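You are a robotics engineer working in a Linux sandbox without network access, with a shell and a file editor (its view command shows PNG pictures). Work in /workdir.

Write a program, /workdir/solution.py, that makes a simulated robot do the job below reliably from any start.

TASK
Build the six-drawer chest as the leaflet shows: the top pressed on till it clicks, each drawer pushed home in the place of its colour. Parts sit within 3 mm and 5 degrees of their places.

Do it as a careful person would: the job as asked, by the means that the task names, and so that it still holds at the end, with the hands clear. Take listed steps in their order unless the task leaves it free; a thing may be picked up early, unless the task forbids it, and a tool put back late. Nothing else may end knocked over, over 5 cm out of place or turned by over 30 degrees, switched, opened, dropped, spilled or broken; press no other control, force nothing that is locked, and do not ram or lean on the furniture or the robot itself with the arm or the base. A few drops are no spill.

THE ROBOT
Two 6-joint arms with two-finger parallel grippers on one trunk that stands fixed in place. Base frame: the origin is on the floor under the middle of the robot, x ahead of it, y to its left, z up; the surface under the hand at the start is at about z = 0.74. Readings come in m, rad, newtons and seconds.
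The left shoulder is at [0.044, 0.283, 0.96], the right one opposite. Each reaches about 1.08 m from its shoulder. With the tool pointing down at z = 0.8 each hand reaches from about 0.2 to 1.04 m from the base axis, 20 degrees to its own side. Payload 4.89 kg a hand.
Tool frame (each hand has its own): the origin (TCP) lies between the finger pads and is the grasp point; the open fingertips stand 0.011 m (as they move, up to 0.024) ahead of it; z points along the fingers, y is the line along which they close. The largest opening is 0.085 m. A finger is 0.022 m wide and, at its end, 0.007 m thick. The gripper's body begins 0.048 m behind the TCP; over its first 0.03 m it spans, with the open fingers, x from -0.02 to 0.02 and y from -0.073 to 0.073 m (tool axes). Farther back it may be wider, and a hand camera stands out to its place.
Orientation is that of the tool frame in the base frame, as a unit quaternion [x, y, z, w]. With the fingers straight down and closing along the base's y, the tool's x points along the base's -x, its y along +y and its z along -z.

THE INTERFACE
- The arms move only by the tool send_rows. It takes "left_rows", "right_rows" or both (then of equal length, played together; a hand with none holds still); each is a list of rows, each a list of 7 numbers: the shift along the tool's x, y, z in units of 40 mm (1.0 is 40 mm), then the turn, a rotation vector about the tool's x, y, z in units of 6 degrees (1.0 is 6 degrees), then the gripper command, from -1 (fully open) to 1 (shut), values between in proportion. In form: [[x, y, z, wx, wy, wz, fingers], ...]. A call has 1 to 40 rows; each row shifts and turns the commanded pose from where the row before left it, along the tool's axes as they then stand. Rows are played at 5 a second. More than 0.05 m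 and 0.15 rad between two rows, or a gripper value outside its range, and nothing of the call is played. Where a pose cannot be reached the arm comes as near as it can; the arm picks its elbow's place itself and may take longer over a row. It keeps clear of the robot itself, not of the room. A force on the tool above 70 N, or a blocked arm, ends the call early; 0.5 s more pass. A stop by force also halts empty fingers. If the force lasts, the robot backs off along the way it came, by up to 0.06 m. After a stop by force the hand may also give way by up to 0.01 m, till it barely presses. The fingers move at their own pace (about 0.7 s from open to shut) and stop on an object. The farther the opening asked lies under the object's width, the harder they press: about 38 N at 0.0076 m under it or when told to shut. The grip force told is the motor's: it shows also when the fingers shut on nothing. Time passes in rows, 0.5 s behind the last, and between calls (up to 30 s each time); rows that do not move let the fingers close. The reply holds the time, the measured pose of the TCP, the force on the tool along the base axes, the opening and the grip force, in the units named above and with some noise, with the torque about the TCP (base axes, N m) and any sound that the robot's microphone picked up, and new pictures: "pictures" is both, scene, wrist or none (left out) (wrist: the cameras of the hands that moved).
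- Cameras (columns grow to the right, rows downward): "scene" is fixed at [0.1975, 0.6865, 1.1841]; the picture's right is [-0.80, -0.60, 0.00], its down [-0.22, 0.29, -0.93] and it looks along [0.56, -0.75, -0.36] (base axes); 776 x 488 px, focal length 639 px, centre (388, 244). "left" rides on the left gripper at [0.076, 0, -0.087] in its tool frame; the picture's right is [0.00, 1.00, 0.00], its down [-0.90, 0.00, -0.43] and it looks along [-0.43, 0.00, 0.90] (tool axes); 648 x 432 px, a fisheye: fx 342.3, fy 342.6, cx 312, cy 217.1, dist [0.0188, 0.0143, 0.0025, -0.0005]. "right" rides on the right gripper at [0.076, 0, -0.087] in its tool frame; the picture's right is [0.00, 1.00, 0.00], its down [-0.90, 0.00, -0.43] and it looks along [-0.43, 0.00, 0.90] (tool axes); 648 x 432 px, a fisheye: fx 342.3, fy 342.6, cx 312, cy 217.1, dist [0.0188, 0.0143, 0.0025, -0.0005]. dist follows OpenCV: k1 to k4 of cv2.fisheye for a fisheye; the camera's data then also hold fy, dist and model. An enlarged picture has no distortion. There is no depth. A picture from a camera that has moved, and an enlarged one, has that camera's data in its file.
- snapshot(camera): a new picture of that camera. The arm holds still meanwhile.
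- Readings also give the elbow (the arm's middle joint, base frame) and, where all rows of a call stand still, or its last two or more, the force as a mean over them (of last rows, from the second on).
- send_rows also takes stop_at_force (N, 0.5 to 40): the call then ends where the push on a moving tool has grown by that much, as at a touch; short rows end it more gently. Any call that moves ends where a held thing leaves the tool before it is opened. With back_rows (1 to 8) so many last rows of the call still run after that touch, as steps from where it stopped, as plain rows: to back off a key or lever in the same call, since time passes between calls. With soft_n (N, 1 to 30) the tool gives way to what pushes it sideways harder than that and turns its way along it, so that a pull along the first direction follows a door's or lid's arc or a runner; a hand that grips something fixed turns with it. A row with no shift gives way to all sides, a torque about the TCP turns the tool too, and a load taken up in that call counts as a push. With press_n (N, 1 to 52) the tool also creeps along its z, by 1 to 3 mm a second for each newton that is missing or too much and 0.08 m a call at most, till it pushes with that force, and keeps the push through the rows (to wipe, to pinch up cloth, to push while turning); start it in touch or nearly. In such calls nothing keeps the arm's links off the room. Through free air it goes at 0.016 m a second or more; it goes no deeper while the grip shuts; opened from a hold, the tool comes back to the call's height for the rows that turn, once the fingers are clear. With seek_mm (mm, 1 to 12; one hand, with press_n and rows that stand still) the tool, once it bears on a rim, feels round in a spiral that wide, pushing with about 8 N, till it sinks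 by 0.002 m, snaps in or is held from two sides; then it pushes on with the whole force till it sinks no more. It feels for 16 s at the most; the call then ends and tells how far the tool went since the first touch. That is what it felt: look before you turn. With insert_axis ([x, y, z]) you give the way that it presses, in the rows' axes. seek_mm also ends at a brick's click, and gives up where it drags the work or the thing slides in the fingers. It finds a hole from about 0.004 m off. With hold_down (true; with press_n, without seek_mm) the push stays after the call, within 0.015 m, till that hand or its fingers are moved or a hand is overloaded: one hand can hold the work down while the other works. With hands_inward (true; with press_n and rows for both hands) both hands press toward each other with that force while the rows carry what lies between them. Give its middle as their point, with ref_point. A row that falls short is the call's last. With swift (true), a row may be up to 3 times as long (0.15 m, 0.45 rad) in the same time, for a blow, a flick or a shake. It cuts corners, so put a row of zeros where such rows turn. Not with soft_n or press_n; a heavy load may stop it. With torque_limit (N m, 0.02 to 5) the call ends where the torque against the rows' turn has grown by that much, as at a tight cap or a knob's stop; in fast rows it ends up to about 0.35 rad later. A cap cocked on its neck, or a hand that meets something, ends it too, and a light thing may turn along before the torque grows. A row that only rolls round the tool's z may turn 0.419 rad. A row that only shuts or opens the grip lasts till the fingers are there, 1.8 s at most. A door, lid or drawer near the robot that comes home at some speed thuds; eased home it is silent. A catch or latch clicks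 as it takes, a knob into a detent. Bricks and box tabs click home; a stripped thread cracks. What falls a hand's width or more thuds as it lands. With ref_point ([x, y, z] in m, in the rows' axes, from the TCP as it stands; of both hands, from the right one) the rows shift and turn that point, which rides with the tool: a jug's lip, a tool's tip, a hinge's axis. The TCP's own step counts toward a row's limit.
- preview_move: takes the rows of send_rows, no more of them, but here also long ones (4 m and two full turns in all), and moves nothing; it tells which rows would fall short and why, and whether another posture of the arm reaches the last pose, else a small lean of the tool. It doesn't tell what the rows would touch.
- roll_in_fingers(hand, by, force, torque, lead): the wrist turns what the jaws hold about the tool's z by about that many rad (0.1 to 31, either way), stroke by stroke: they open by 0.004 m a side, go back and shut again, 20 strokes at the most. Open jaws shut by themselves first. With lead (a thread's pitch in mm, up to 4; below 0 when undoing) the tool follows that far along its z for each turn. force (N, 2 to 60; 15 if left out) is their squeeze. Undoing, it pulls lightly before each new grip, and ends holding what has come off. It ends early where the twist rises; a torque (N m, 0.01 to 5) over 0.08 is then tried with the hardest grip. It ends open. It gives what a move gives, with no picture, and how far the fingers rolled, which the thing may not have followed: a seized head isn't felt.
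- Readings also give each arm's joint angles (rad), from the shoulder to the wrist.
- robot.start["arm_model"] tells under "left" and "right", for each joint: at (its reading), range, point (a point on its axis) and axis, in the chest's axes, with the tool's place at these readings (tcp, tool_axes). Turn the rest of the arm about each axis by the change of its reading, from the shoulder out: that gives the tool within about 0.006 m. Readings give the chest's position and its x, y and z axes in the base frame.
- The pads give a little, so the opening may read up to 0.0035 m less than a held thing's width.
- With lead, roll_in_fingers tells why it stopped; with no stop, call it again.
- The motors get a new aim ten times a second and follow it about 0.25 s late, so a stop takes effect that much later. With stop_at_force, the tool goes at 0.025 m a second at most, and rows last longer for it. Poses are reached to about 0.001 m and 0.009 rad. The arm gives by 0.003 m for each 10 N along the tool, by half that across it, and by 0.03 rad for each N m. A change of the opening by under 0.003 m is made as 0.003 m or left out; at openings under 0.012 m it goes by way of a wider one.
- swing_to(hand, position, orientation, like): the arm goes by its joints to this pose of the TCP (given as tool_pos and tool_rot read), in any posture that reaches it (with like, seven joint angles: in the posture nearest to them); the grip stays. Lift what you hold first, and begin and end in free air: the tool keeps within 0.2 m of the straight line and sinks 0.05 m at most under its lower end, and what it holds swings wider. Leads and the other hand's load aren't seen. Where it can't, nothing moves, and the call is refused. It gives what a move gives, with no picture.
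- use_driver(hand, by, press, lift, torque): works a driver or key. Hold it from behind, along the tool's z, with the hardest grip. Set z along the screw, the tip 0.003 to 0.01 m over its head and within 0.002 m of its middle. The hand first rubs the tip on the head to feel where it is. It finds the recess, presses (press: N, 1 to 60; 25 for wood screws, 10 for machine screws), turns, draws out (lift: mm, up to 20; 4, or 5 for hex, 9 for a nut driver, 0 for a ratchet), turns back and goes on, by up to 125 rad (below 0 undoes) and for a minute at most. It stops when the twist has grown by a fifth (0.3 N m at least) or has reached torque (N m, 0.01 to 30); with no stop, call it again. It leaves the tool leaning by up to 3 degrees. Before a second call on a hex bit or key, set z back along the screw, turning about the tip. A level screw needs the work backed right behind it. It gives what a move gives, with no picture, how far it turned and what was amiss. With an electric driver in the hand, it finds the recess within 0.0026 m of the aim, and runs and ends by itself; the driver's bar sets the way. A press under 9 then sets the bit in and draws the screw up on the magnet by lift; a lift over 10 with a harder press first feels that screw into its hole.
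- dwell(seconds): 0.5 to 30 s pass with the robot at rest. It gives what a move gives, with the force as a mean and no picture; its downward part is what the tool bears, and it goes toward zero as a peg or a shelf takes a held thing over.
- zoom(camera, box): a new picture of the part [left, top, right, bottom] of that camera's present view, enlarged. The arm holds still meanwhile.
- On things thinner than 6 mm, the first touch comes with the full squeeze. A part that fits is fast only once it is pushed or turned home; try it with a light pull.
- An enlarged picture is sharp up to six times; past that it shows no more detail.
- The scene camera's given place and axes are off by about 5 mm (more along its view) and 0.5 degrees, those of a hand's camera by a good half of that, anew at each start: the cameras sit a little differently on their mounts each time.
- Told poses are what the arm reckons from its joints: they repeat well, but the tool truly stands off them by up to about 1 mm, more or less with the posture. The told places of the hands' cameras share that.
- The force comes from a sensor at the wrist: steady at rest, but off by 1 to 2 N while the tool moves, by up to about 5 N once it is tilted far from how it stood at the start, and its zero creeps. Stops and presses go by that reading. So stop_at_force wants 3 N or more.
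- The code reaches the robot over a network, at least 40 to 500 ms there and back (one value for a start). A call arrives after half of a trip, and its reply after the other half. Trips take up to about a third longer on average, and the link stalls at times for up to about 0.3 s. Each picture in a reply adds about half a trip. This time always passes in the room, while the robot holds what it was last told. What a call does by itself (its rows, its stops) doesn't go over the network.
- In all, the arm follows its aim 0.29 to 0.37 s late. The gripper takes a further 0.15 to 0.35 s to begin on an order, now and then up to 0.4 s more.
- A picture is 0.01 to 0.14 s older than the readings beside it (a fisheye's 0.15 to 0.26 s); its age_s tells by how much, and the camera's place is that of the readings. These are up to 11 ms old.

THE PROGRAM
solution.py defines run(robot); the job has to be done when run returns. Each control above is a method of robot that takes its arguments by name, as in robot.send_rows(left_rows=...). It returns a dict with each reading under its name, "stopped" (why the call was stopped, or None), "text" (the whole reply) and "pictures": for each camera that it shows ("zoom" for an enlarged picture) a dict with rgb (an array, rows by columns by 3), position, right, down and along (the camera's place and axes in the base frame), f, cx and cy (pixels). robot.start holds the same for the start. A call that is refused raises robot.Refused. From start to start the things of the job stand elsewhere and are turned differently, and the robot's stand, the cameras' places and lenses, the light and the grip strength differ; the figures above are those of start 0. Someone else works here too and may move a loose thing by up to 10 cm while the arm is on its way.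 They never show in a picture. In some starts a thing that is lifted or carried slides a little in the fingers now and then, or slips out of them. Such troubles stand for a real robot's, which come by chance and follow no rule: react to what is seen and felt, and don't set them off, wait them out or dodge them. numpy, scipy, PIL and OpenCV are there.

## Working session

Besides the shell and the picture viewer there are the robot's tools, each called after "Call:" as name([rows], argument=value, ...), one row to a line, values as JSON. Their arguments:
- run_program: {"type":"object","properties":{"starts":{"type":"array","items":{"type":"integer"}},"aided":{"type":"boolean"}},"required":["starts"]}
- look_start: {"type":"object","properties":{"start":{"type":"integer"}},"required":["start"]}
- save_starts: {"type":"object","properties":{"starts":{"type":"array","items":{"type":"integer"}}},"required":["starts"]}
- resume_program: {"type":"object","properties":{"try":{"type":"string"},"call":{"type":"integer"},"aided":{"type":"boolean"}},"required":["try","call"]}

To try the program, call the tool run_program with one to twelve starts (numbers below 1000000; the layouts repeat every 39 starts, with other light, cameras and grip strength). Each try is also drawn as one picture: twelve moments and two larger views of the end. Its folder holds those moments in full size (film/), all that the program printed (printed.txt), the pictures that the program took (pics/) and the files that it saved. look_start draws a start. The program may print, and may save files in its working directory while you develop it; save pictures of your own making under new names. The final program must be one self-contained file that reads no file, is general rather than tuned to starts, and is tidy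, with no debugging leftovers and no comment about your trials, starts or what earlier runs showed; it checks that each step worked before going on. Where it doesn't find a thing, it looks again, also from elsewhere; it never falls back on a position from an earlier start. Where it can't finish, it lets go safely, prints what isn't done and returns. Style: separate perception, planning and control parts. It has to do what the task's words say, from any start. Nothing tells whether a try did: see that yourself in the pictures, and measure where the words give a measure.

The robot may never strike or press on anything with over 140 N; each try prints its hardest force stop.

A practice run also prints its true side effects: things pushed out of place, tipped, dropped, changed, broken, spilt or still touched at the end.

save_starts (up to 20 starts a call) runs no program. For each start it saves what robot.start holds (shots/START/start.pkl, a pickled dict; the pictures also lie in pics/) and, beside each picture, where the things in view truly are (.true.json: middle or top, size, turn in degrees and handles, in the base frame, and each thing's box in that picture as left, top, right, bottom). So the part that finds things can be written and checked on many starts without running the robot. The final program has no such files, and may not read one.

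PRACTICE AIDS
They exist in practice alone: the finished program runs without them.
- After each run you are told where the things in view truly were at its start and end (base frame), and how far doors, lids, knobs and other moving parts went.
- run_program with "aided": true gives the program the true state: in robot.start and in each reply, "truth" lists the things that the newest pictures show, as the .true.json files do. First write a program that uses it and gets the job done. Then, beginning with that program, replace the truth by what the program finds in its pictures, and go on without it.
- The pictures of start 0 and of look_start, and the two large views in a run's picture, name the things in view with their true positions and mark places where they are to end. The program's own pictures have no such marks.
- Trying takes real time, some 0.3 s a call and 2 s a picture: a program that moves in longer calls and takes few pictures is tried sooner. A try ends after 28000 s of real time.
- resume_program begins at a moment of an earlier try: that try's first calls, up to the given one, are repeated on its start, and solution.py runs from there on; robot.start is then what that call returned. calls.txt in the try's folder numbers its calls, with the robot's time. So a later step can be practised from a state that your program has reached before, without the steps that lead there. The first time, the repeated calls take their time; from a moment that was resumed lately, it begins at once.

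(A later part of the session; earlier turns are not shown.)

View /tmp/m.png

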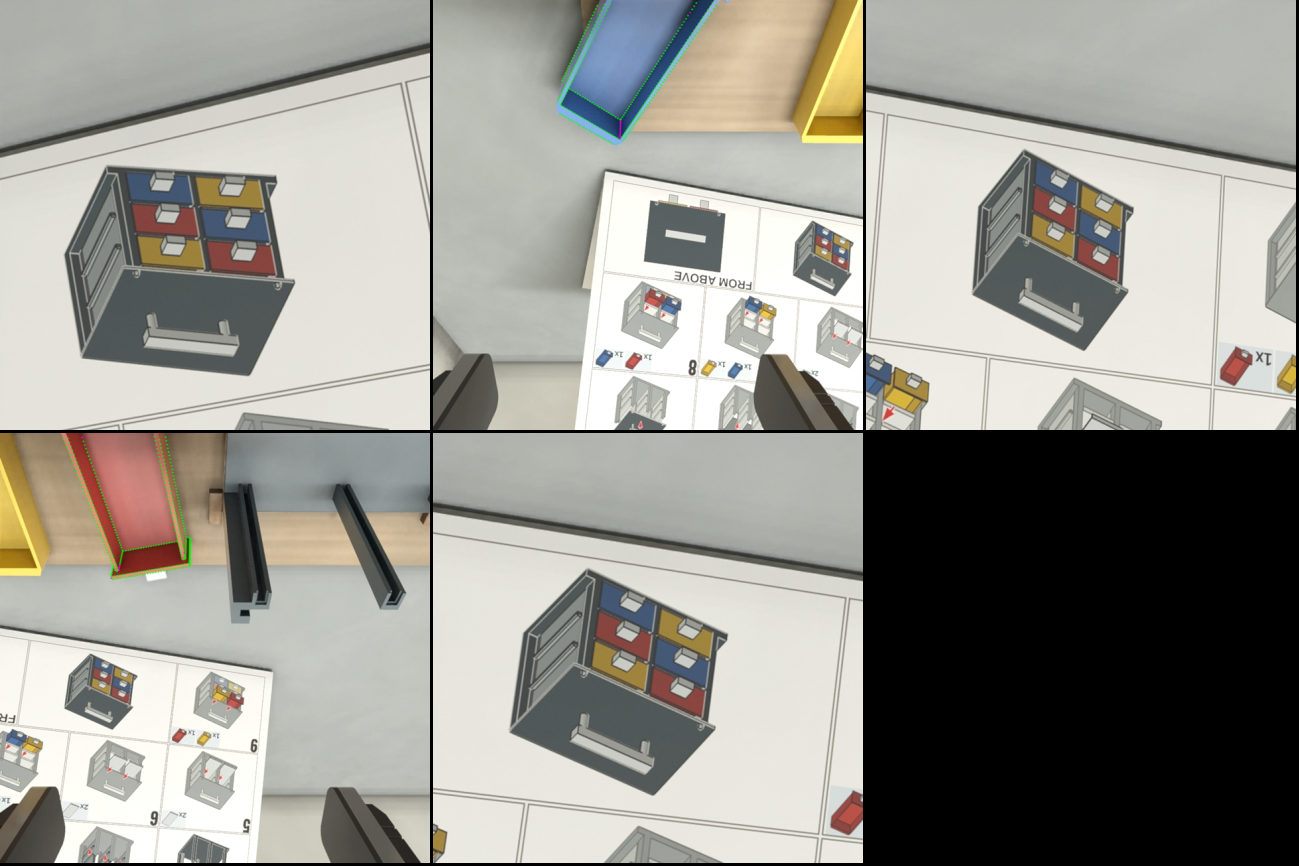

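```bash
cd /workdir && ls && wc -l src/*.py dev/*.py && cat src/p0_geometry.py src/p1_shapes.py
```

```text
dev
pics
runs
shots
solution.py
src
start0
   56 src/dbg.py
  135 src/p0_geometry.py
  164 src/p1_shapes.py
  367 src/p2_perception.py
  192 src/p3_planning.py
  112 src/p4_control.py
  189 src/p5_job.py
   56 dev/base.py
   14 dev/build.py
   17 dev/e1.py
   32 dev/e2.py
   26 dev/e3.py
   17 dev/e4.py
    9 dev/e5.py
   33 dev/fake.py
   23 dev/g_frame.py
   49 dev/g_parts.py
   39 dev/g_parts2.py
  105 dev/geofit.py
   10 dev/kin.py
   20 dev/lib.py
   12 dev/mont.py
   31 dev/tools.py
    8 dev/x_room.py
 1716 total
"""Builds the six-drawer chest from its kit, in the order of the leaflet.

Lengths are in millimetres, angles in degrees, forces in newtons. A pose is a 4x4 matrix in the
robot's base frame unless it is said to be relative to something else.

The parts of the program: geometry, the kit's and the gripper's shapes, perception, planning,
control, and the job itself.
"""
import itertools
from dataclasses import dataclass

import cv2
import numpy as np
from scipy.spatial.transform import Rotation


class Trouble(Exception):
    """A step did not work; the message says what was seen or felt."""


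class Lost(Trouble):
    """The part is no longer in the fingers."""


# ======================================================================================
# Geometry
# ======================================================================================

def pose(position=(0, 0, 0), rotation=np.eye(3)):
    matrix = np.eye(4)
    matrix[:3, :3], matrix[:3, 3] = rotation, position
    return matrix


def shift(x=0.0, y=0.0, z=0.0):
    return pose((x, y, z))


def turn(x=0.0, y=0.0, z=0.0):
    return pose(rotation=Rotation.from_rotvec([x, y, z], degrees=True).as_matrix())


def inverse(matrix):
    return pose(-matrix[:3, 3] @ matrix[:3, :3], matrix[:3, :3].T)


def about(pivot, motion):
    """The motion, done about a pivot instead of the origin."""
    return pose(pivot) @ motion @ pose(-np.asarray(pivot, float))


def transform(matrix, points):
    return np.asarray(points, float) @ matrix[:3, :3].T + matrix[:3, 3]


def offset(start, end):
    """The shift and the rotation vector from one pose to another, in the axes of the first."""
    step = inverse(start) @ end
    return step[:3, 3], Rotation.from_matrix(step[:3, :3]).as_rotvec(degrees=True)


def heading(matrix):
    return np.degrees(np.arctan2(matrix[1, 0], matrix[0, 0]))


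def wrap(angle):
    return (angle + 180) % 360 - 180


def spread(half_width, step):
    """Evenly spaced values about zero."""
    count = int(round(half_width / step))
    return np.arange(-count, count + 1) * float(step)


def tool_pose(point, yaw, pitch):
    """Fingers down at the point, leaning by pitch toward the direction yaw and closing across it."""
    return pose(point) @ turn(z=yaw) @ turn(y=180 - pitch)


class Boxes:
    """A set of oriented boxes."""

    def __init__(self, centres, axes, halves):
        self.centres, self.axes, self.halves = centres, axes, halves

    @staticmethod
    def spanning(spans):
        """Boxes given by their x, y and z ranges."""
        spans = np.array(spans, float).reshape(-1, 3, 2)
        return Boxes(spans.mean(2), np.tile(np.eye(3), (len(spans), 1, 1)), np.ptp(spans, axis=2) / 2)

    @staticmethod
    def joined(sets):
        sets = [Boxes.spanning([]), *sets]
        return Boxes(*(np.concatenate([getattr(boxes, field) for boxes in sets])
                       for field in ("centres", "axes", "halves")))

    def at(self, matrix):
        return Boxes(transform(matrix, self.centres), matrix[:3, :3] @ self.axes, self.halves)

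    def corners(self):
        signs = np.array(list(itertools.product((-1, 1), repeat=3)))
        reach = np.einsum("nij,nkj->nki", self.axes, self.halves[:, None] * signs)
        return (self.centres[:, None] + reach).reshape(-1, 3)

    def hide(self, points, eye):
        """Which of the points the boxes hide from the eye."""
        hidden = np.zeros(len(points), bool)
        rays = points - eye
        for centre, axes, half in zip(self.centres, self.axes, self.halves - 0.04):
            origin = (eye - centre) @ axes
            pace = 1 / (axes.T @ rays.T + 1e-9)
            first, second = (-half - origin)[:, None] * pace, (half - origin)[:, None] * pace
            enter, leave = np.minimum(first, second).max(0), np.maximum(first, second).min(0)
            hidden |= (enter < leave) & (enter > 0) & (enter < 1)
        return hidden

    def clearance(self, other, enough=60.0):
        """A lower bound on the distance to other boxes, by separating axes; negative on overlap."""
        between = other.centres[None] - self.centres[:, None]
        along = np.abs(np.einsum("mij,nmi->nmj", other.axes, between)) - other.halves
        near = along.max(2, initial=-np.inf) - np.linalg.norm(self.halves, axis=1)[:, None] < enough
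        mine, theirs = np.nonzero(near)
        if not len(mine):
            return enough
        own, foreign = self.axes[mine].swapaxes(1, 2), other.axes[theirs].swapaxes(1, 2)
        crossed = np.cross(own[:, :, None], foreign[:, None]).reshape(-1, 9, 3)
        axes = np.concatenate([own, foreign, crossed], 1)
        length = np.linalg.norm(axes, axis=2)
        gaps = (np.abs(axes @ between[mine, theirs][..., None])
                - np.abs(axes @ self.axes[mine]) @ self.halves[mine][..., None]
                - np.abs(axes @ other.axes[theirs]) @ other.halves[theirs][..., None])[..., 0]
        gaps = np.where(length > 1e-3, gaps / np.maximum(length, 1e-3), -np.inf)
        return min(gaps.max(1).min(), enough)
# ======================================================================================
# Shapes of the kit's parts and of the gripper
# ======================================================================================

def sharp_edges(spans, step=2.0):
    """Points along the edges of a union of boxes.

    Each row holds a point, the edge's direction, the normals of the two faces that meet there,
    and 1 where the edge is convex.
    """
    spans = np.sort(np.array(spans, float), axis=2)
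    low, high = spans[..., 0], spans[..., 1]
    unit = np.eye(3)
    rows = []
    for span, axis, ends in itertools.product(spans, range(3), itertools.product((0, 1), repeat=2)):
        across = [(axis + 1) % 3, (axis + 2) % 3]
        count = int(np.ptp(span[axis]) / step)
        points = np.zeros((count, 3))
        points[:, axis] = span[axis, 0] + (np.arange(count) + 0.5) / max(count, 1) * np.ptp(span[axis])
        points[:, across] = span[across, ends]
        sides = np.array([(a * unit[across[0]], b * unit[across[1]]) for a in (-1, 1) for b in (-1, 1)])
        probes = (points[:, None] + 0.03 * sides.sum(1))[:, :, None]
        filled = ((probes > low) & (probes < high)).all(3).any(2)
        for point, quarters in zip(points, filled):
            if quarters.sum() == 1:
                rows.append([*point, *unit[axis], *-sides[quarters.argmax()].ravel(), 1])
            elif quarters.sum() == 3:
                rows.append([*point, *unit[axis], *sides[quarters.argmin()].ravel(), 0])
    return np.unique(np.round(rows, 3), axis=0)


def both_sides(spans):
    """The boxes and their mirror images across y = 0."""
    return [(x, (side * y[0], side * y[1]), z) for x, y, z in spans for side in (-1, 1)]


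class Shape:
    """A kind of part.

    spans are its sharp-edged boxes and rounded those whose edges are of no use in a picture;
    hull stands for it in clearance checks; inner points show its colour from any side; marks
    are points and directions of edges that only one of its two ends has.
    """

    def __init__(self, name, spans, inner, rounded=(), hull=None, marks=(), chamfer_from=np.inf):
        self.name = name
        self.solid = Boxes.spanning([*spans, *rounded])
        self.hull = Boxes.spanning(hull) if hull else self.solid
        self.inner = np.array(list(itertools.product(*inner)), float)
        self.centre = self.inner.mean(0)
        self.marks = np.array(marks, float).reshape(-1, 6)
        edges = sharp_edges(spans)
        edges = edges[(edges[:, 0] < chamfer_from) | (np.abs(edges[:, 1]) < 23)]
        self.edges = np.vstack([edges[:, :6], self.marks])
        convex = edges[edges[:, 12] > 0]
        self.outline = convex[np.random.default_rng(0).permutation(len(convex))[:240]]


FLOOR = 10.0                        # top of the frame's base
POST_TOP = 130.0
POST_ROWS = (-65.8, 0.0, 65.8)
FRONT = -61.35                      # face of the front posts
COLUMNS = (32.9, -32.9)             # middles of the left and the right opening
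RIB_TOPS = (46.2, 87.1)
SHELF_THICKNESS = 3.0
RISER_HEIGHT = 12.0                 # shelves lie this high above the kit's board
RACK_HEIGHT = 20.0


def frame_shape():
    """The frame; its origin is under the middle of its base, and x points to its back."""
    posts, mouth = (FLOOR, POST_TOP), (FLOOR, POST_TOP - 2)
    base = ((-61.3, 61.3), (-79.8, 79.8), (0, FLOOR))
    spans, hull = [base], [base]
    for y, (outer, wide, narrow, inner) in itertools.product(
            POST_ROWS, ((FRONT, -52.7, -51.9, -45.85), (52.35, 49.7, 48.85, 42.85))):
        hull.append(((outer, inner), (y - 4.5, y + 4.5), posts))
        spans += [((outer, wide), (y - 4.5, y + 4.5), posts), ((wide, narrow), (y - 2.92, y + 2.92), mouth)]
        for side in (-1, 1):
            spans += [((wide, inner), (y + side * 2.92, y + side * 4.5), posts),
                      ((narrow, inner), (y + side * 2.07, y + side * 2.92), mouth)]
    spans += both_sides([((48.35, 61.35), (75.75, 79.8), posts), ((48.35, 52.55), (70.3, 75.75), posts),
                         ((56.65, 61.35), (70.3, 75.75), posts)])
    pins_and_blocks = both_sides([((-59.8, -54.8), (63.3, 68.3), (POST_TOP, POST_TOP + 8)),
                                  ((-71, -62), (68, 89), (0, 8)), ((-62, -50), (80.3, 89), (0, 8)),
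                                  ((62, 71), (68, 89), (0, 8)), ((50, 62), (80.3, 89), (0, 8))])
    hull += both_sides([((48.35, 61.35), (70.3, 79.8), posts)]) + pins_and_blocks
    return Shape("frame", spans, ((-45, 0, 45), (-55, -25, 25, 55), (FLOOR,)), pins_and_blocks, hull)


FRAME = frame_shape()

# The two kinds of plate have their origin in the middle of the lower edge and x along it.
UPRIGHT = Shape(
    "upright",
    [((-44, 44), (-4.5, 4.5), (0, 118)), ((-50, 50), (-1.5, 1.5), (0, 118)),
     ((-42.5, 42.5), (-9.5, 9.5), (33.7, 36.2)), ((-42.5, 42.5), (-9.5, 9.5), (74.6, 77.1))],
    inner=((-38, 0, 38), (0,), (50, 85, 112)))
BACK = Shape("back sheet", [((-75.5, 75.5), (-1.5, 1.5), (0, 118))], inner=((-65, 0, 65), (0,), (50, 85, 112)))

TOP = Shape(
    "top", [((-61.4, 61.4), (-79.8, 79.8), (0, 3))], inner=((-50, 0, 50), (-68, -30, 30, 68), (3,)),
    rounded=[((-8.4, 5.6), (-40, 40), (26, 36)), *both_sides([((-6.4, 3.6), (27, 37), (3, 26))])],
    marks=[(-57.3 + 3 * np.cos(a), y + 3 * np.sin(a), 3, -np.sin(a), np.cos(a), 0)
           for y in (-65.8, 65.8) for a in np.radians(np.arange(0, 360, 30))])

# Shelves and drawers have their origin at the lower front edge of what slides in, and x to the back.
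SHELF = Shape(
    "shelf", [((0, 114), (-27.6, 27.6), (0, SHELF_THICKNESS)), ((0, 2), (-27.6, 27.6), (-5, 0))],
    inner=((8, 40, 74, 106), (-20, 0, 20), (SHELF_THICKNESS,)), chamfer_from=109,
    marks=[(110 + 4 * t, side * (27.6 - 2.3 * t), SHELF_THICKNESS, 0.867, -side * 0.498, 0)
           for side in (-1, 1) for t in (0.35, 0.5, 0.65)])
KNOB = ((-18.4, -2.4), (-9, 9), (13, 23))
DRAWER_FRONT = ((-2.4, 0), (-29.75, 29.75), (0, 36))
DRAWER = Shape(
    "drawer",
    [((0, 112), (-26.9, 26.9), (0, 3)), ((106, 112), (-26.9, 26.9), (3, 30)), DRAWER_FRONT,
     *both_sides([((0, 106), (24.4, 26.9), (3, 30))])],
    inner=((6, 38, 72, 104), (-20, 0, 20), (22,)), rounded=[KNOB], chamfer_from=107)
DRAWER_COLOURS = ("red", "yellow", "blue")


@dataclass(eq=False)
class Body:
    """One part, where it was last seen."""
    shape: Shape
    pose: np.ndarray
    colour: str = "grey"
    seat: np.ndarray = None         # its place relative to the frame, once it is built in

    @property
    def name(self):
        return self.shape.name if self.colour == "grey" else f"{self.colour} {self.shape.name}"

    @property
    def centre(self):
        return transform(self.pose, self.shape.centre)

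    @property
    def hull(self):
        return self.shape.hull.at(self.pose)


FULL_OPENING = 85.2


def fingertip(opening):
    """How far the fingertips stand ahead of the TCP; they swing on links of 57 mm."""
    return 57 * np.sqrt(1 - (opening / 114 - 0.096) ** 2) - 32.2


def gripper_boxes(opening):
    """The gripper with its camera and the wrist behind it, in the tool frame."""
    inner, tip = opening / 2, fingertip(opening)
    width = np.interp(opening, (0, 21, 59, 85), (63, 66, 70, 76))
    fingers = both_sides([((-11, 11), (inner, inner + 7.5), (tip - 6, tip)),
                          ((-11, 11), (inner, inner + 13.5), (tip - 38, tip - 6)),
                          ((-15, 15), (inner, inner + 22), (tip - 45, tip - 38)),
                          ((-20, 20), (inner, inner + 34), (-48, tip - 45))])
    return Boxes.spanning(fingers + [
        ((-20, 20), (-width, width), (-78, -48)), ((-32, 32), (-width, width), (-103, -78)),
        ((-40, 40), (-40, 40), (-182, -103)), ((-60, 60), (-60, 60), (-302, -182)),
        ((-58, -33), (-19, 19), (-122, -82)),
        ((63, 102), (-16, 16), (-118, -81)), ((30, 63), (-16, 16), (-118, -97))])
```

```bash
cd /workdir && cat src/p2_perception.py
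```

```text
# ======================================================================================
# Perception
# ======================================================================================

def told_pose(picture):
    axes = np.array([picture["right"], picture["down"], picture["along"]]).T
    return pose(1000 * np.asarray(picture["position"]), Rotation.from_matrix(axes).as_matrix())


def colour_masks(rgb):
    """Where a picture is red, yellow, blue, or without much colour."""
    red, green, blue = cv2.GaussianBlur(rgb, (0, 0), 0.8).astype(np.float32).transpose(2, 0, 1) + 4
    return {"red": (red > 1.55 * green) & (blue > 0.6 * green) & (red > 1.4 * blue),
            "yellow": (red < 1.7 * green) & (blue < 0.58 * green),
            "blue": (blue > 1.3 * red) & (blue > 1.15 * green),
            "grey": (red < 1.3 * blue) & (blue < 1.45 * red)}


class Camera:
    """The camera on one hand, and how it truly sits on its mount."""

    def __init__(self, robot, hand, tool):
        self.robot, self.hand = robot, hand
        self.lens = robot.snapshot(camera=hand)["pictures"][hand]
        self.on_tool = inverse(tool) @ told_pose(self.lens)
        self.mount_error = np.eye(4)

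    def fisheye_pixels(self, tool, points):
        local = transform(inverse(tool @ self.on_tool @ self.mount_error), points)
        radius = np.hypot(local[:, 0], local[:, 1]) + 1e-9
        angle = np.arctan2(radius, local[:, 2])
        bent = angle * np.polyval([*self.lens["dist"][::-1], 1], angle ** 2)
        focal, centre = (self.lens["f"], self.lens["fy"]), (self.lens["cx"], self.lens["cy"])
        return local[:, :2] * (bent / radius)[:, None] * focal + centre

    def look(self, tool, points, blockers):
        """An enlarged picture of the points, as far as they are in view."""
        height, width = self.lens["rgb"].shape[:2]
        pixels = np.clip(self.fisheye_pixels(tool, points), 0, (width, height))
        low, high = pixels.min(0), pixels.max(0)
        size = np.minimum(np.maximum(high - low + 12, 64), (width, height))
        corner = np.clip((low + high - size) / 2, 0, (width, height) - size)
        box = [int(value) for value in (*corner, *(corner + size))]
        return View(self.robot.zoom(camera=self.hand, box=box)["pictures"]["zoom"], self, blockers)


class View:
    """An undistorted picture with its camera's pose, and the grippers that may stand in it."""

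    DIRECTIONS = 8

    def __init__(self, picture, camera, blockers):
        self.rgb, self.camera, self.blockers = np.ascontiguousarray(picture["rgb"]), camera, blockers
        self.focal, self.centre = picture["f"], np.array([picture["cx"], picture["cy"]])
        self.told = told_pose(picture)
        self.arm_error = np.eye(4)
        self.colours = colour_masks(self.rgb)
        self._tones, self._distances = {}, None

    @property
    def pose(self):
        return self.told @ self.camera.mount_error @ self.arm_error

    def project(self, points):
        """The points' pixels, and whether they lie within the picture."""
        local = transform(inverse(self.pose), points)
        pixels = self.focal * local[..., :2] / np.maximum(local[..., 2:], 1) + self.centre
        inside = (local[..., 2] > 20) & (pixels > 4).all(-1) & (pixels < np.array(self.rgb.shape[1::-1]) - 4).all(-1)
        return pixels, inside

    def ray(self, pixel):
        direction = self.pose[:3, :3] @ [*((pixel - self.centre) / self.focal), 1]
        return direction / np.linalg.norm(direction)

    def tones(self, blur):
        """The picture, smoothed, on a scale where dark and light edges count alike."""
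        if blur not in self._tones:
            self._tones[blur] = cv2.GaussianBlur(20 * np.sqrt(self.rgb.astype(np.float32) + 8), (0, 0), blur)
        return self._tones[blur]

    def edge_distances(self):
        """For each direction of edge, how far each pixel lies from such an edge."""
        if self._distances is None:
            slopes = np.array([cv2.Sobel(self.tones(1.0), cv2.CV_32F, *order) for order in ((1, 0), (0, 1))])
            strongest = (slopes ** 2).sum(0).argmax(2)[None, ..., None]
            across, down = np.take_along_axis(slopes, strongest, 3)[..., 0]
            edges = cv2.Canny(across.astype(np.int16), down.astype(np.int16), 16, 28, L2gradient=True) > 0
            direction = np.degrees(np.arctan2(down, across)) + 90
            self._distances = np.array([
                cv2.distanceTransform(np.uint8(~(edges & (np.abs(wrap(2 * (direction - angle))) < 44))), cv2.DIST_L2, 3)
                for angle in np.arange(self.DIRECTIONS) * 180 / self.DIRECTIONS])
        return self._distances

    def edges_across(self, pixels, normals, reach, blur):
        """The strongest edges along each normal: their offsets in pixels, and their strengths up to 1."""
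        steps = np.arange(-reach, reach + 1)
        profile = 0
        for aside in (-2, 0, 2):
            spots = pixels + aside * normals[:, ::-1] * (1, -1) - 0.5
            spots = np.float32(spots[:, None] + steps[:, None] * normals[:, None])
            profile = profile + cv2.remap(self.tones(blur), spots[..., 0], spots[..., 1], cv2.INTER_LINEAR,
                                          borderMode=cv2.BORDER_REPLICATE) / 3
        slope = np.linalg.norm(profile[:, 2:] - profile[:, :-2], axis=2) / 2
        before, here, after = slope[:, :-2], slope[:, 1:-1], slope[:, 2:]
        peak = (here > before) & (here >= after) & (here > 1.8 / np.sqrt(blur))
        offsets = steps[2:-2] + peak * 0.5 * (before - after) / np.minimum(before - 2 * here + after, -1e-6)
        strengths = peak * here / (here + 5)
        best = np.argsort(-strengths, axis=1)[:, :6]
        return np.take_along_axis(offsets, best, 1), np.take_along_axis(strengths, best, 1)


class Sighting:
    """The edges of one body that one view should show."""

    def __init__(self, view, body, others, edges=None):
        self.view, self.body = view, body
        edges = body.shape.edges if edges is None else edges
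        edges = edges[view.project(transform(body.pose, edges[:, :3]))[1]]
        solids = Boxes.joined([view.blockers, *(each.shape.solid.at(each.pose) for each in {body, *others})])
        self.edges = edges[~solids.hide(transform(body.pose, edges[:, :3]), view.pose[:3, 3])]

    def measure(self, scale):
        """Looks for edges within a few times scale of where the body's pose puts them.

        Gives for each edge point its place, the direction in space across the edge, the offsets
        of the edges found along it, their strengths and how exactly they can be told.
        """
        view = self.view
        points = transform(self.body.pose, self.edges[:, :3])
        rays = points - view.pose[:3, 3]
        across = np.cross(rays, self.edges[:, 3:] @ self.body.pose[:3, :3].T)
        across /= np.linalg.norm(across, axis=1, keepdims=True) + 1e-9
        normals = across @ view.pose[:3, :2]
        normals /= np.linalg.norm(normals, axis=1, keepdims=True) + 1e-9
        pixels, inside = view.project(points)
        density = np.maximum(((view.project(points + 0.01 * across)[0] - pixels) * normals).sum(1) / 0.01, 0.05)
        typical = scale * np.median(density)
        offsets, strengths = view.edges_across(pixels, normals, int(max(6, 3 * typical + 3)), max(1, round(typical / 4)))
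        return points, across, offsets / density[:, None], strengths * inside[:, None], np.maximum(scale, 0.6 / density)


def support(body, views, others=(), edges=None, least=40):
    """The share of the body's visible edges that the views show where its pose puts them."""
    found = total = 0
    for view in views:
        sighting = Sighting(view, body, others, edges)
        if len(sighting.edges):
            _, _, offsets, strengths, widths = sighting.measure(0.2)
            found += ((np.abs(offsets) < 1.6 * widths[:, None]) & (strengths > 0)).any(1).sum()
            total += len(offsets)
    return found / max(total, least)


def refine(views, bodies, freedom, scales, others=(), arm_error=(0.5, 0.05), mount_error=None):
    """Moves bodies so that their edges fall on those in the views.

    freedom maps each body that may move to the spreads of its shift and turn (own axes) and the
    point that it turns about; the other bodies only help to place the views. Each view may be
    off by arm_error, and with mount_error the cameras' mounts are calibrated as well.
    """
    priors = {body: spreads for body, (spreads, _) in freedom.items()}
    priors.update({view: np.repeat(arm_error, 3) for view in views})
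    if mount_error:
        priors.update({view.camera: np.repeat(mount_error, 3) for view in views})
    slots = {key: slice(6 * index, 6 * index + 6) for index, key in enumerate(priors)}
    stiffness = np.concatenate(list(priors.values())) ** -2.0
    total = np.zeros(len(stiffness))
    for view in views:
        view.arm_error = np.eye(4)

    def leverage(matrix, points, across):
        return np.hstack([across @ matrix[:3, :3],
                          np.radians(np.cross(points - matrix[:3, 3], across) @ matrix[:3, :3])])

    for stage, scale in enumerate(scales):
        if stage % 3 == 0:
            sightings = [Sighting(view, body, [*bodies, *others]) for view in views for body in bodies]
            sightings = [sighting for sighting in sightings if len(sighting.edges)]
        if not sightings:
            return
        blocks = []
        for sighting in sightings:
            view, body = sighting.view, sighting.body
            points, across, *found = sighting.measure(scale)
            slopes = np.zeros((len(points), len(total)))
            if body in freedom:
                slopes[:, slots[body]] = leverage(body.pose @ pose(freedom[body][1]), points, across)
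            for key in {view, view.camera} & set(slots):
                slopes[:, slots[key]] = -leverage(view.pose, points, across)
            blocks.append((slopes, *found))
        step = robust_step(*map(np.concatenate, zip(*blocks)), stiffness, total)
        total += step
        for key, slot in slots.items():
            motion = pose(step[slot][:3]) @ turn(*step[slot][3:])
            if key in freedom:
                key.pose = key.pose @ about(freedom[key][1], motion)
            elif key in views:
                key.arm_error = key.arm_error @ motion
            else:
                key.mount_error = key.mount_error @ motion


def robust_step(slopes, offsets, strengths, widths, stiffness, total):
    """Least squares in which each edge point leans on the found edges that suit it best."""
    step = np.zeros(len(total))
    for _ in range(8):
        shares = strengths * np.exp(-0.5 * ((offsets - (slopes @ step)[:, None]) / widths[:, None]) ** 2)
        shares /= shares.sum(1, keepdims=True) + 0.05
        weights = 0.1 / widths ** 2      # neighbouring points on an edge are far from independent
        normal = slopes.T @ (slopes * (weights * shares.sum(1))[:, None]) + np.diag(stiffness)
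        step = np.linalg.solve(normal, slopes.T @ (weights * (shares * offsets).sum(1)) - stiffness * total)
    return step


def placed(points, poses):
    """The points under each of many poses."""
    return points @ poses[:, :3, :3].swapaxes(1, 2) + poses[:, None, :3, 3]


def colour_scores(shape, colour, poses, view):
    """For each pose, the share of the shape's inner points that have the colour."""
    pixels, inside = view.project(placed(shape.inner, poses))
    pixels = np.where(inside[..., None], pixels, 0).astype(int)
    return (view.colours[colour][pixels[..., 1], pixels[..., 0]] & inside).mean(1)


def outline_scores(outline, poses, view, tolerance):
    """For each pose, how much of the outline lies within tolerance of an edge that runs the same way."""
    pixels, inside = view.project(placed(outline[:, :3], poses))
    along = view.project(placed(outline[:, :3] + outline[:, 3:6], poses))[0] - pixels
    rays = (view.pose[:3, 3] - poses[:, None, :3, 3]) @ poses[:, :3, :3] - outline[:, :3]
    facing = np.einsum("npk,pfk->npf", rays, outline[:, 6:12].reshape(-1, 2, 3)).max(2) > 0
    direction = np.rint(np.arctan2(along[..., 1], along[..., 0]) / np.pi * View.DIRECTIONS).astype(int)
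    pixels = np.where(inside[..., None], pixels, 0).astype(int)
    apart = view.edge_distances()[direction % View.DIRECTIONS, pixels[..., 1], pixels[..., 0]]
    apart = apart * np.linalg.norm(rays[:, :1], axis=2) / view.focal
    return (np.exp(-0.5 * (apart / tolerance) ** 2) * (inside & facing)).sum(1) / (facing.sum(1) + 1)


def rank_poses(shape, colour, poses, views, tolerance=2.5):
    """The more promising of many poses, best first; each is judged by the view that suits it best."""
    def scores(score):
        best = np.zeros(len(poses))
        for view in views:
            shown = np.flatnonzero(view.project(placed(shape.centre[None], poses)[:, 0])[1])
            for batch in np.array_split(shown, len(shown) // 2000 + 1):
                best[batch] = np.maximum(best[batch], score(poses[batch], view))
        return best

    poses = poses[scores(lambda batch, view: colour_scores(shape, colour, batch, view)) >= 0.6]
    for points, keep in ((24, 6000), (200, 6000)):
        order = np.argsort(-scores(lambda batch, view: outline_scores(shape.outline[:points], batch, view, tolerance)))
        poses = poses[order[:keep]]
    return poses


def level_poses(shape, colour, views, middle, half_size, yaws):
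    """Level poses at the height of middle, all over a region, wherever the views show the colour."""
    spots = np.array(list(itertools.product(spread(half_size[0], 4), spread(half_size[1], 4), (0,)))) + middle
    coloured = np.zeros(len(spots), bool)
    for view in views:
        pixels, inside = view.project(spots + (0, 0, shape.centre[2]))
        pixels = np.where(inside[:, None], pixels, 0).astype(int)
        coloured |= cv2.dilate(np.uint8(view.colours[colour]), np.ones((9, 9)))[pixels[:, 1], pixels[:, 0]] & inside > 0
    turned = np.array([turn(z=yaw) @ shift(*-shape.centre[:2]) for yaw in yaws])
    poses = np.repeat(turned[None], coloured.sum(), 0)
    poses[..., :3, 3] += spots[coloured, None]
    return poses.reshape(-1, 4, 4)


COARSE_TO_FINE = (3, 2, 1.3, 0.8, 0.5, 0.3, 0.2)
FIXED = 1e-3
LYING = (6, 6, 1.0, FIXED, FIXED, 6)
STANDING = (6, 6, 1.0, 1.5, 0.3, 6)
FOUND = 0.6                         # the least support of a part that counts as seen


def resting_freedom(body):
    return {body: (STANDING if body.shape in (UPRIGHT, BACK) else LYING, body.shape.centre * (1, 1, 0))}


def showing(body, views):
    return [view for view in views if view.project(transform(body.pose, body.shape.inner))[1].mean() > 0.6]


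def fit_resting(body, views, others, arm_error=(0.5, 0.05)):
    """Refines the pose of a part that rests on the board; gives its support."""
    views = showing(body, views)
    refine(views, [body], resting_freedom(body), COARSE_TO_FINE, others, arm_error)
    return support(body, views, others)


def find(shape, colour, views, poses, count, others=(), arm_error=(0.5, 0.05)):
    """Up to count parts of one kind that stand near any of the poses, where no other part does."""
    def outside(body):
        low, high = body.shape.inner.min(0)[:2] - 20, body.shape.inner.max(0)[:2] + 20
        centres = transform(inverse(body.pose), placed(shape.centre[None], poses)[:, 0])[:, :2]
        return poses[((centres < low) | (centres > high)).any(1)]

    for other in others:
        poses = outside(other)
    poses, found = rank_poses(shape, colour, poses, views), []
    for _ in range(count + 5):
        if len(found) == count or not len(poses):
            break
        guesses = [Body(shape, poses[0], colour)]
        if shape is DRAWER:
            guesses += [Body(shape, poses[0] @ about(shape.centre + (x, 0, 0), turn(z=180)), colour) for x in (-1.5, 1)]
        ratings = [fit_resting(guess, views, [*others, *found], arm_error) for guess in guesses]
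        body = guesses[np.argmax(ratings)]
        debug_print("  candidate", body.name, describe(body.pose), np.round(ratings, 2))  # DBG
        if max(ratings) >= FOUND and body.hull.clearance(Boxes.joined(each.hull for each in [*others, *found])) > -3:
            found.append(body)
            poses = outside(body)
        else:
            ends = placed(shape.inner[[0, -1]], poses)
            poses = poses[np.linalg.norm(ends - ends[0], axis=2).max(1) > 12]
    return found


def right_way_round(body, views, others):
    """Turns a top or a shelf end for end if its marks show at the other end; tells if they showed."""
    reversed_pose = body.pose @ about(body.shape.centre, turn(z=180))
    ratings = [support(Body(body.shape, each), views, others, body.shape.marks, len(body.shape.marks))
               for each in (body.pose, reversed_pose)]
    debug_print("  marks", body.name, np.round(ratings, 2))  # DBG
    if ratings[1] > ratings[0] + 0.25:
        body.pose = reversed_pose
    return abs(ratings[1] - ratings[0]) > 0.25


def read_leaflet(view, least_fill):
    """Finds the drawing of the finished chest: six fronts in two columns, two of each colour.

    Gives the colours by row from the bottom and by column from the left, and the drawing's
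    pixel; or None.
    """
    masks = np.array([view.colours[colour] for colour in DRAWER_COLOURS])
    coloured = cv2.morphologyEx(np.uint8(masks.any(0)), cv2.MORPH_OPEN, np.ones((2, 2)))
    joint = int(view.focal / 100) + 1
    count, labels = cv2.connectedComponents(cv2.dilate(coloured, np.ones((joint, joint))))
    up = view.pose[2, :2] / np.linalg.norm(view.pose[2, :2])
    right = np.array([-up[1], up[0]])
    best_fill, best = least_fill, None
    for label in range(1, count):
        pixels = np.argwhere((labels == label) & (coloured > 0))[:, ::-1]
        if len(pixels) < 250 or not masks[:, pixels[:, 1], pixels[:, 0]].any(1).all():
            continue
        corners = [pixels[np.argmax(pixels @ (across * right + height * up))]
                   for across, height in ((-1, -1), (1, -1), (1, 1), (-1, 1))]
        if not 0.8 < np.linalg.norm(corners[1] - corners[0]) / (np.linalg.norm(corners[3] - corners[0]) + 1) < 2.2:
            continue
        warp = cv2.getPerspectiveTransform(np.float32(corners), np.float32([(0, 0), (60, 0), (60, 60), (0, 60)]))
        fills = np.array([cv2.warpPerspective(np.float32(mask), warp, (60, 60)).reshape(3, 20, 2, 30).mean((1, 3))
                          for mask in masks])
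        winners = fills.argmax(0)
        fill = (2 * fills.max(0) - fills.sum(0)).min()
        debug_print("  leaflet cluster", pixels.mean(0).round(), len(pixels), winners.tolist(), round(fill, 2))  # DBG
        if fill > best_fill and (np.bincount(winners.ravel(), minlength=3) == 2).all():
            best_fill, best = fill, ([[DRAWER_COLOURS[index] for index in row] for row in winners], np.mean(corners, 0))
    return best


def triangulate(sightlines):
    """The point nearest to some lines, each given by a point and a direction."""
    across = [np.eye(3) - np.outer(direction, direction) for _, direction in sightlines]
    return np.linalg.solve(sum(across), sum(matrix @ point for matrix, (point, _) in zip(across, sightlines)))
```

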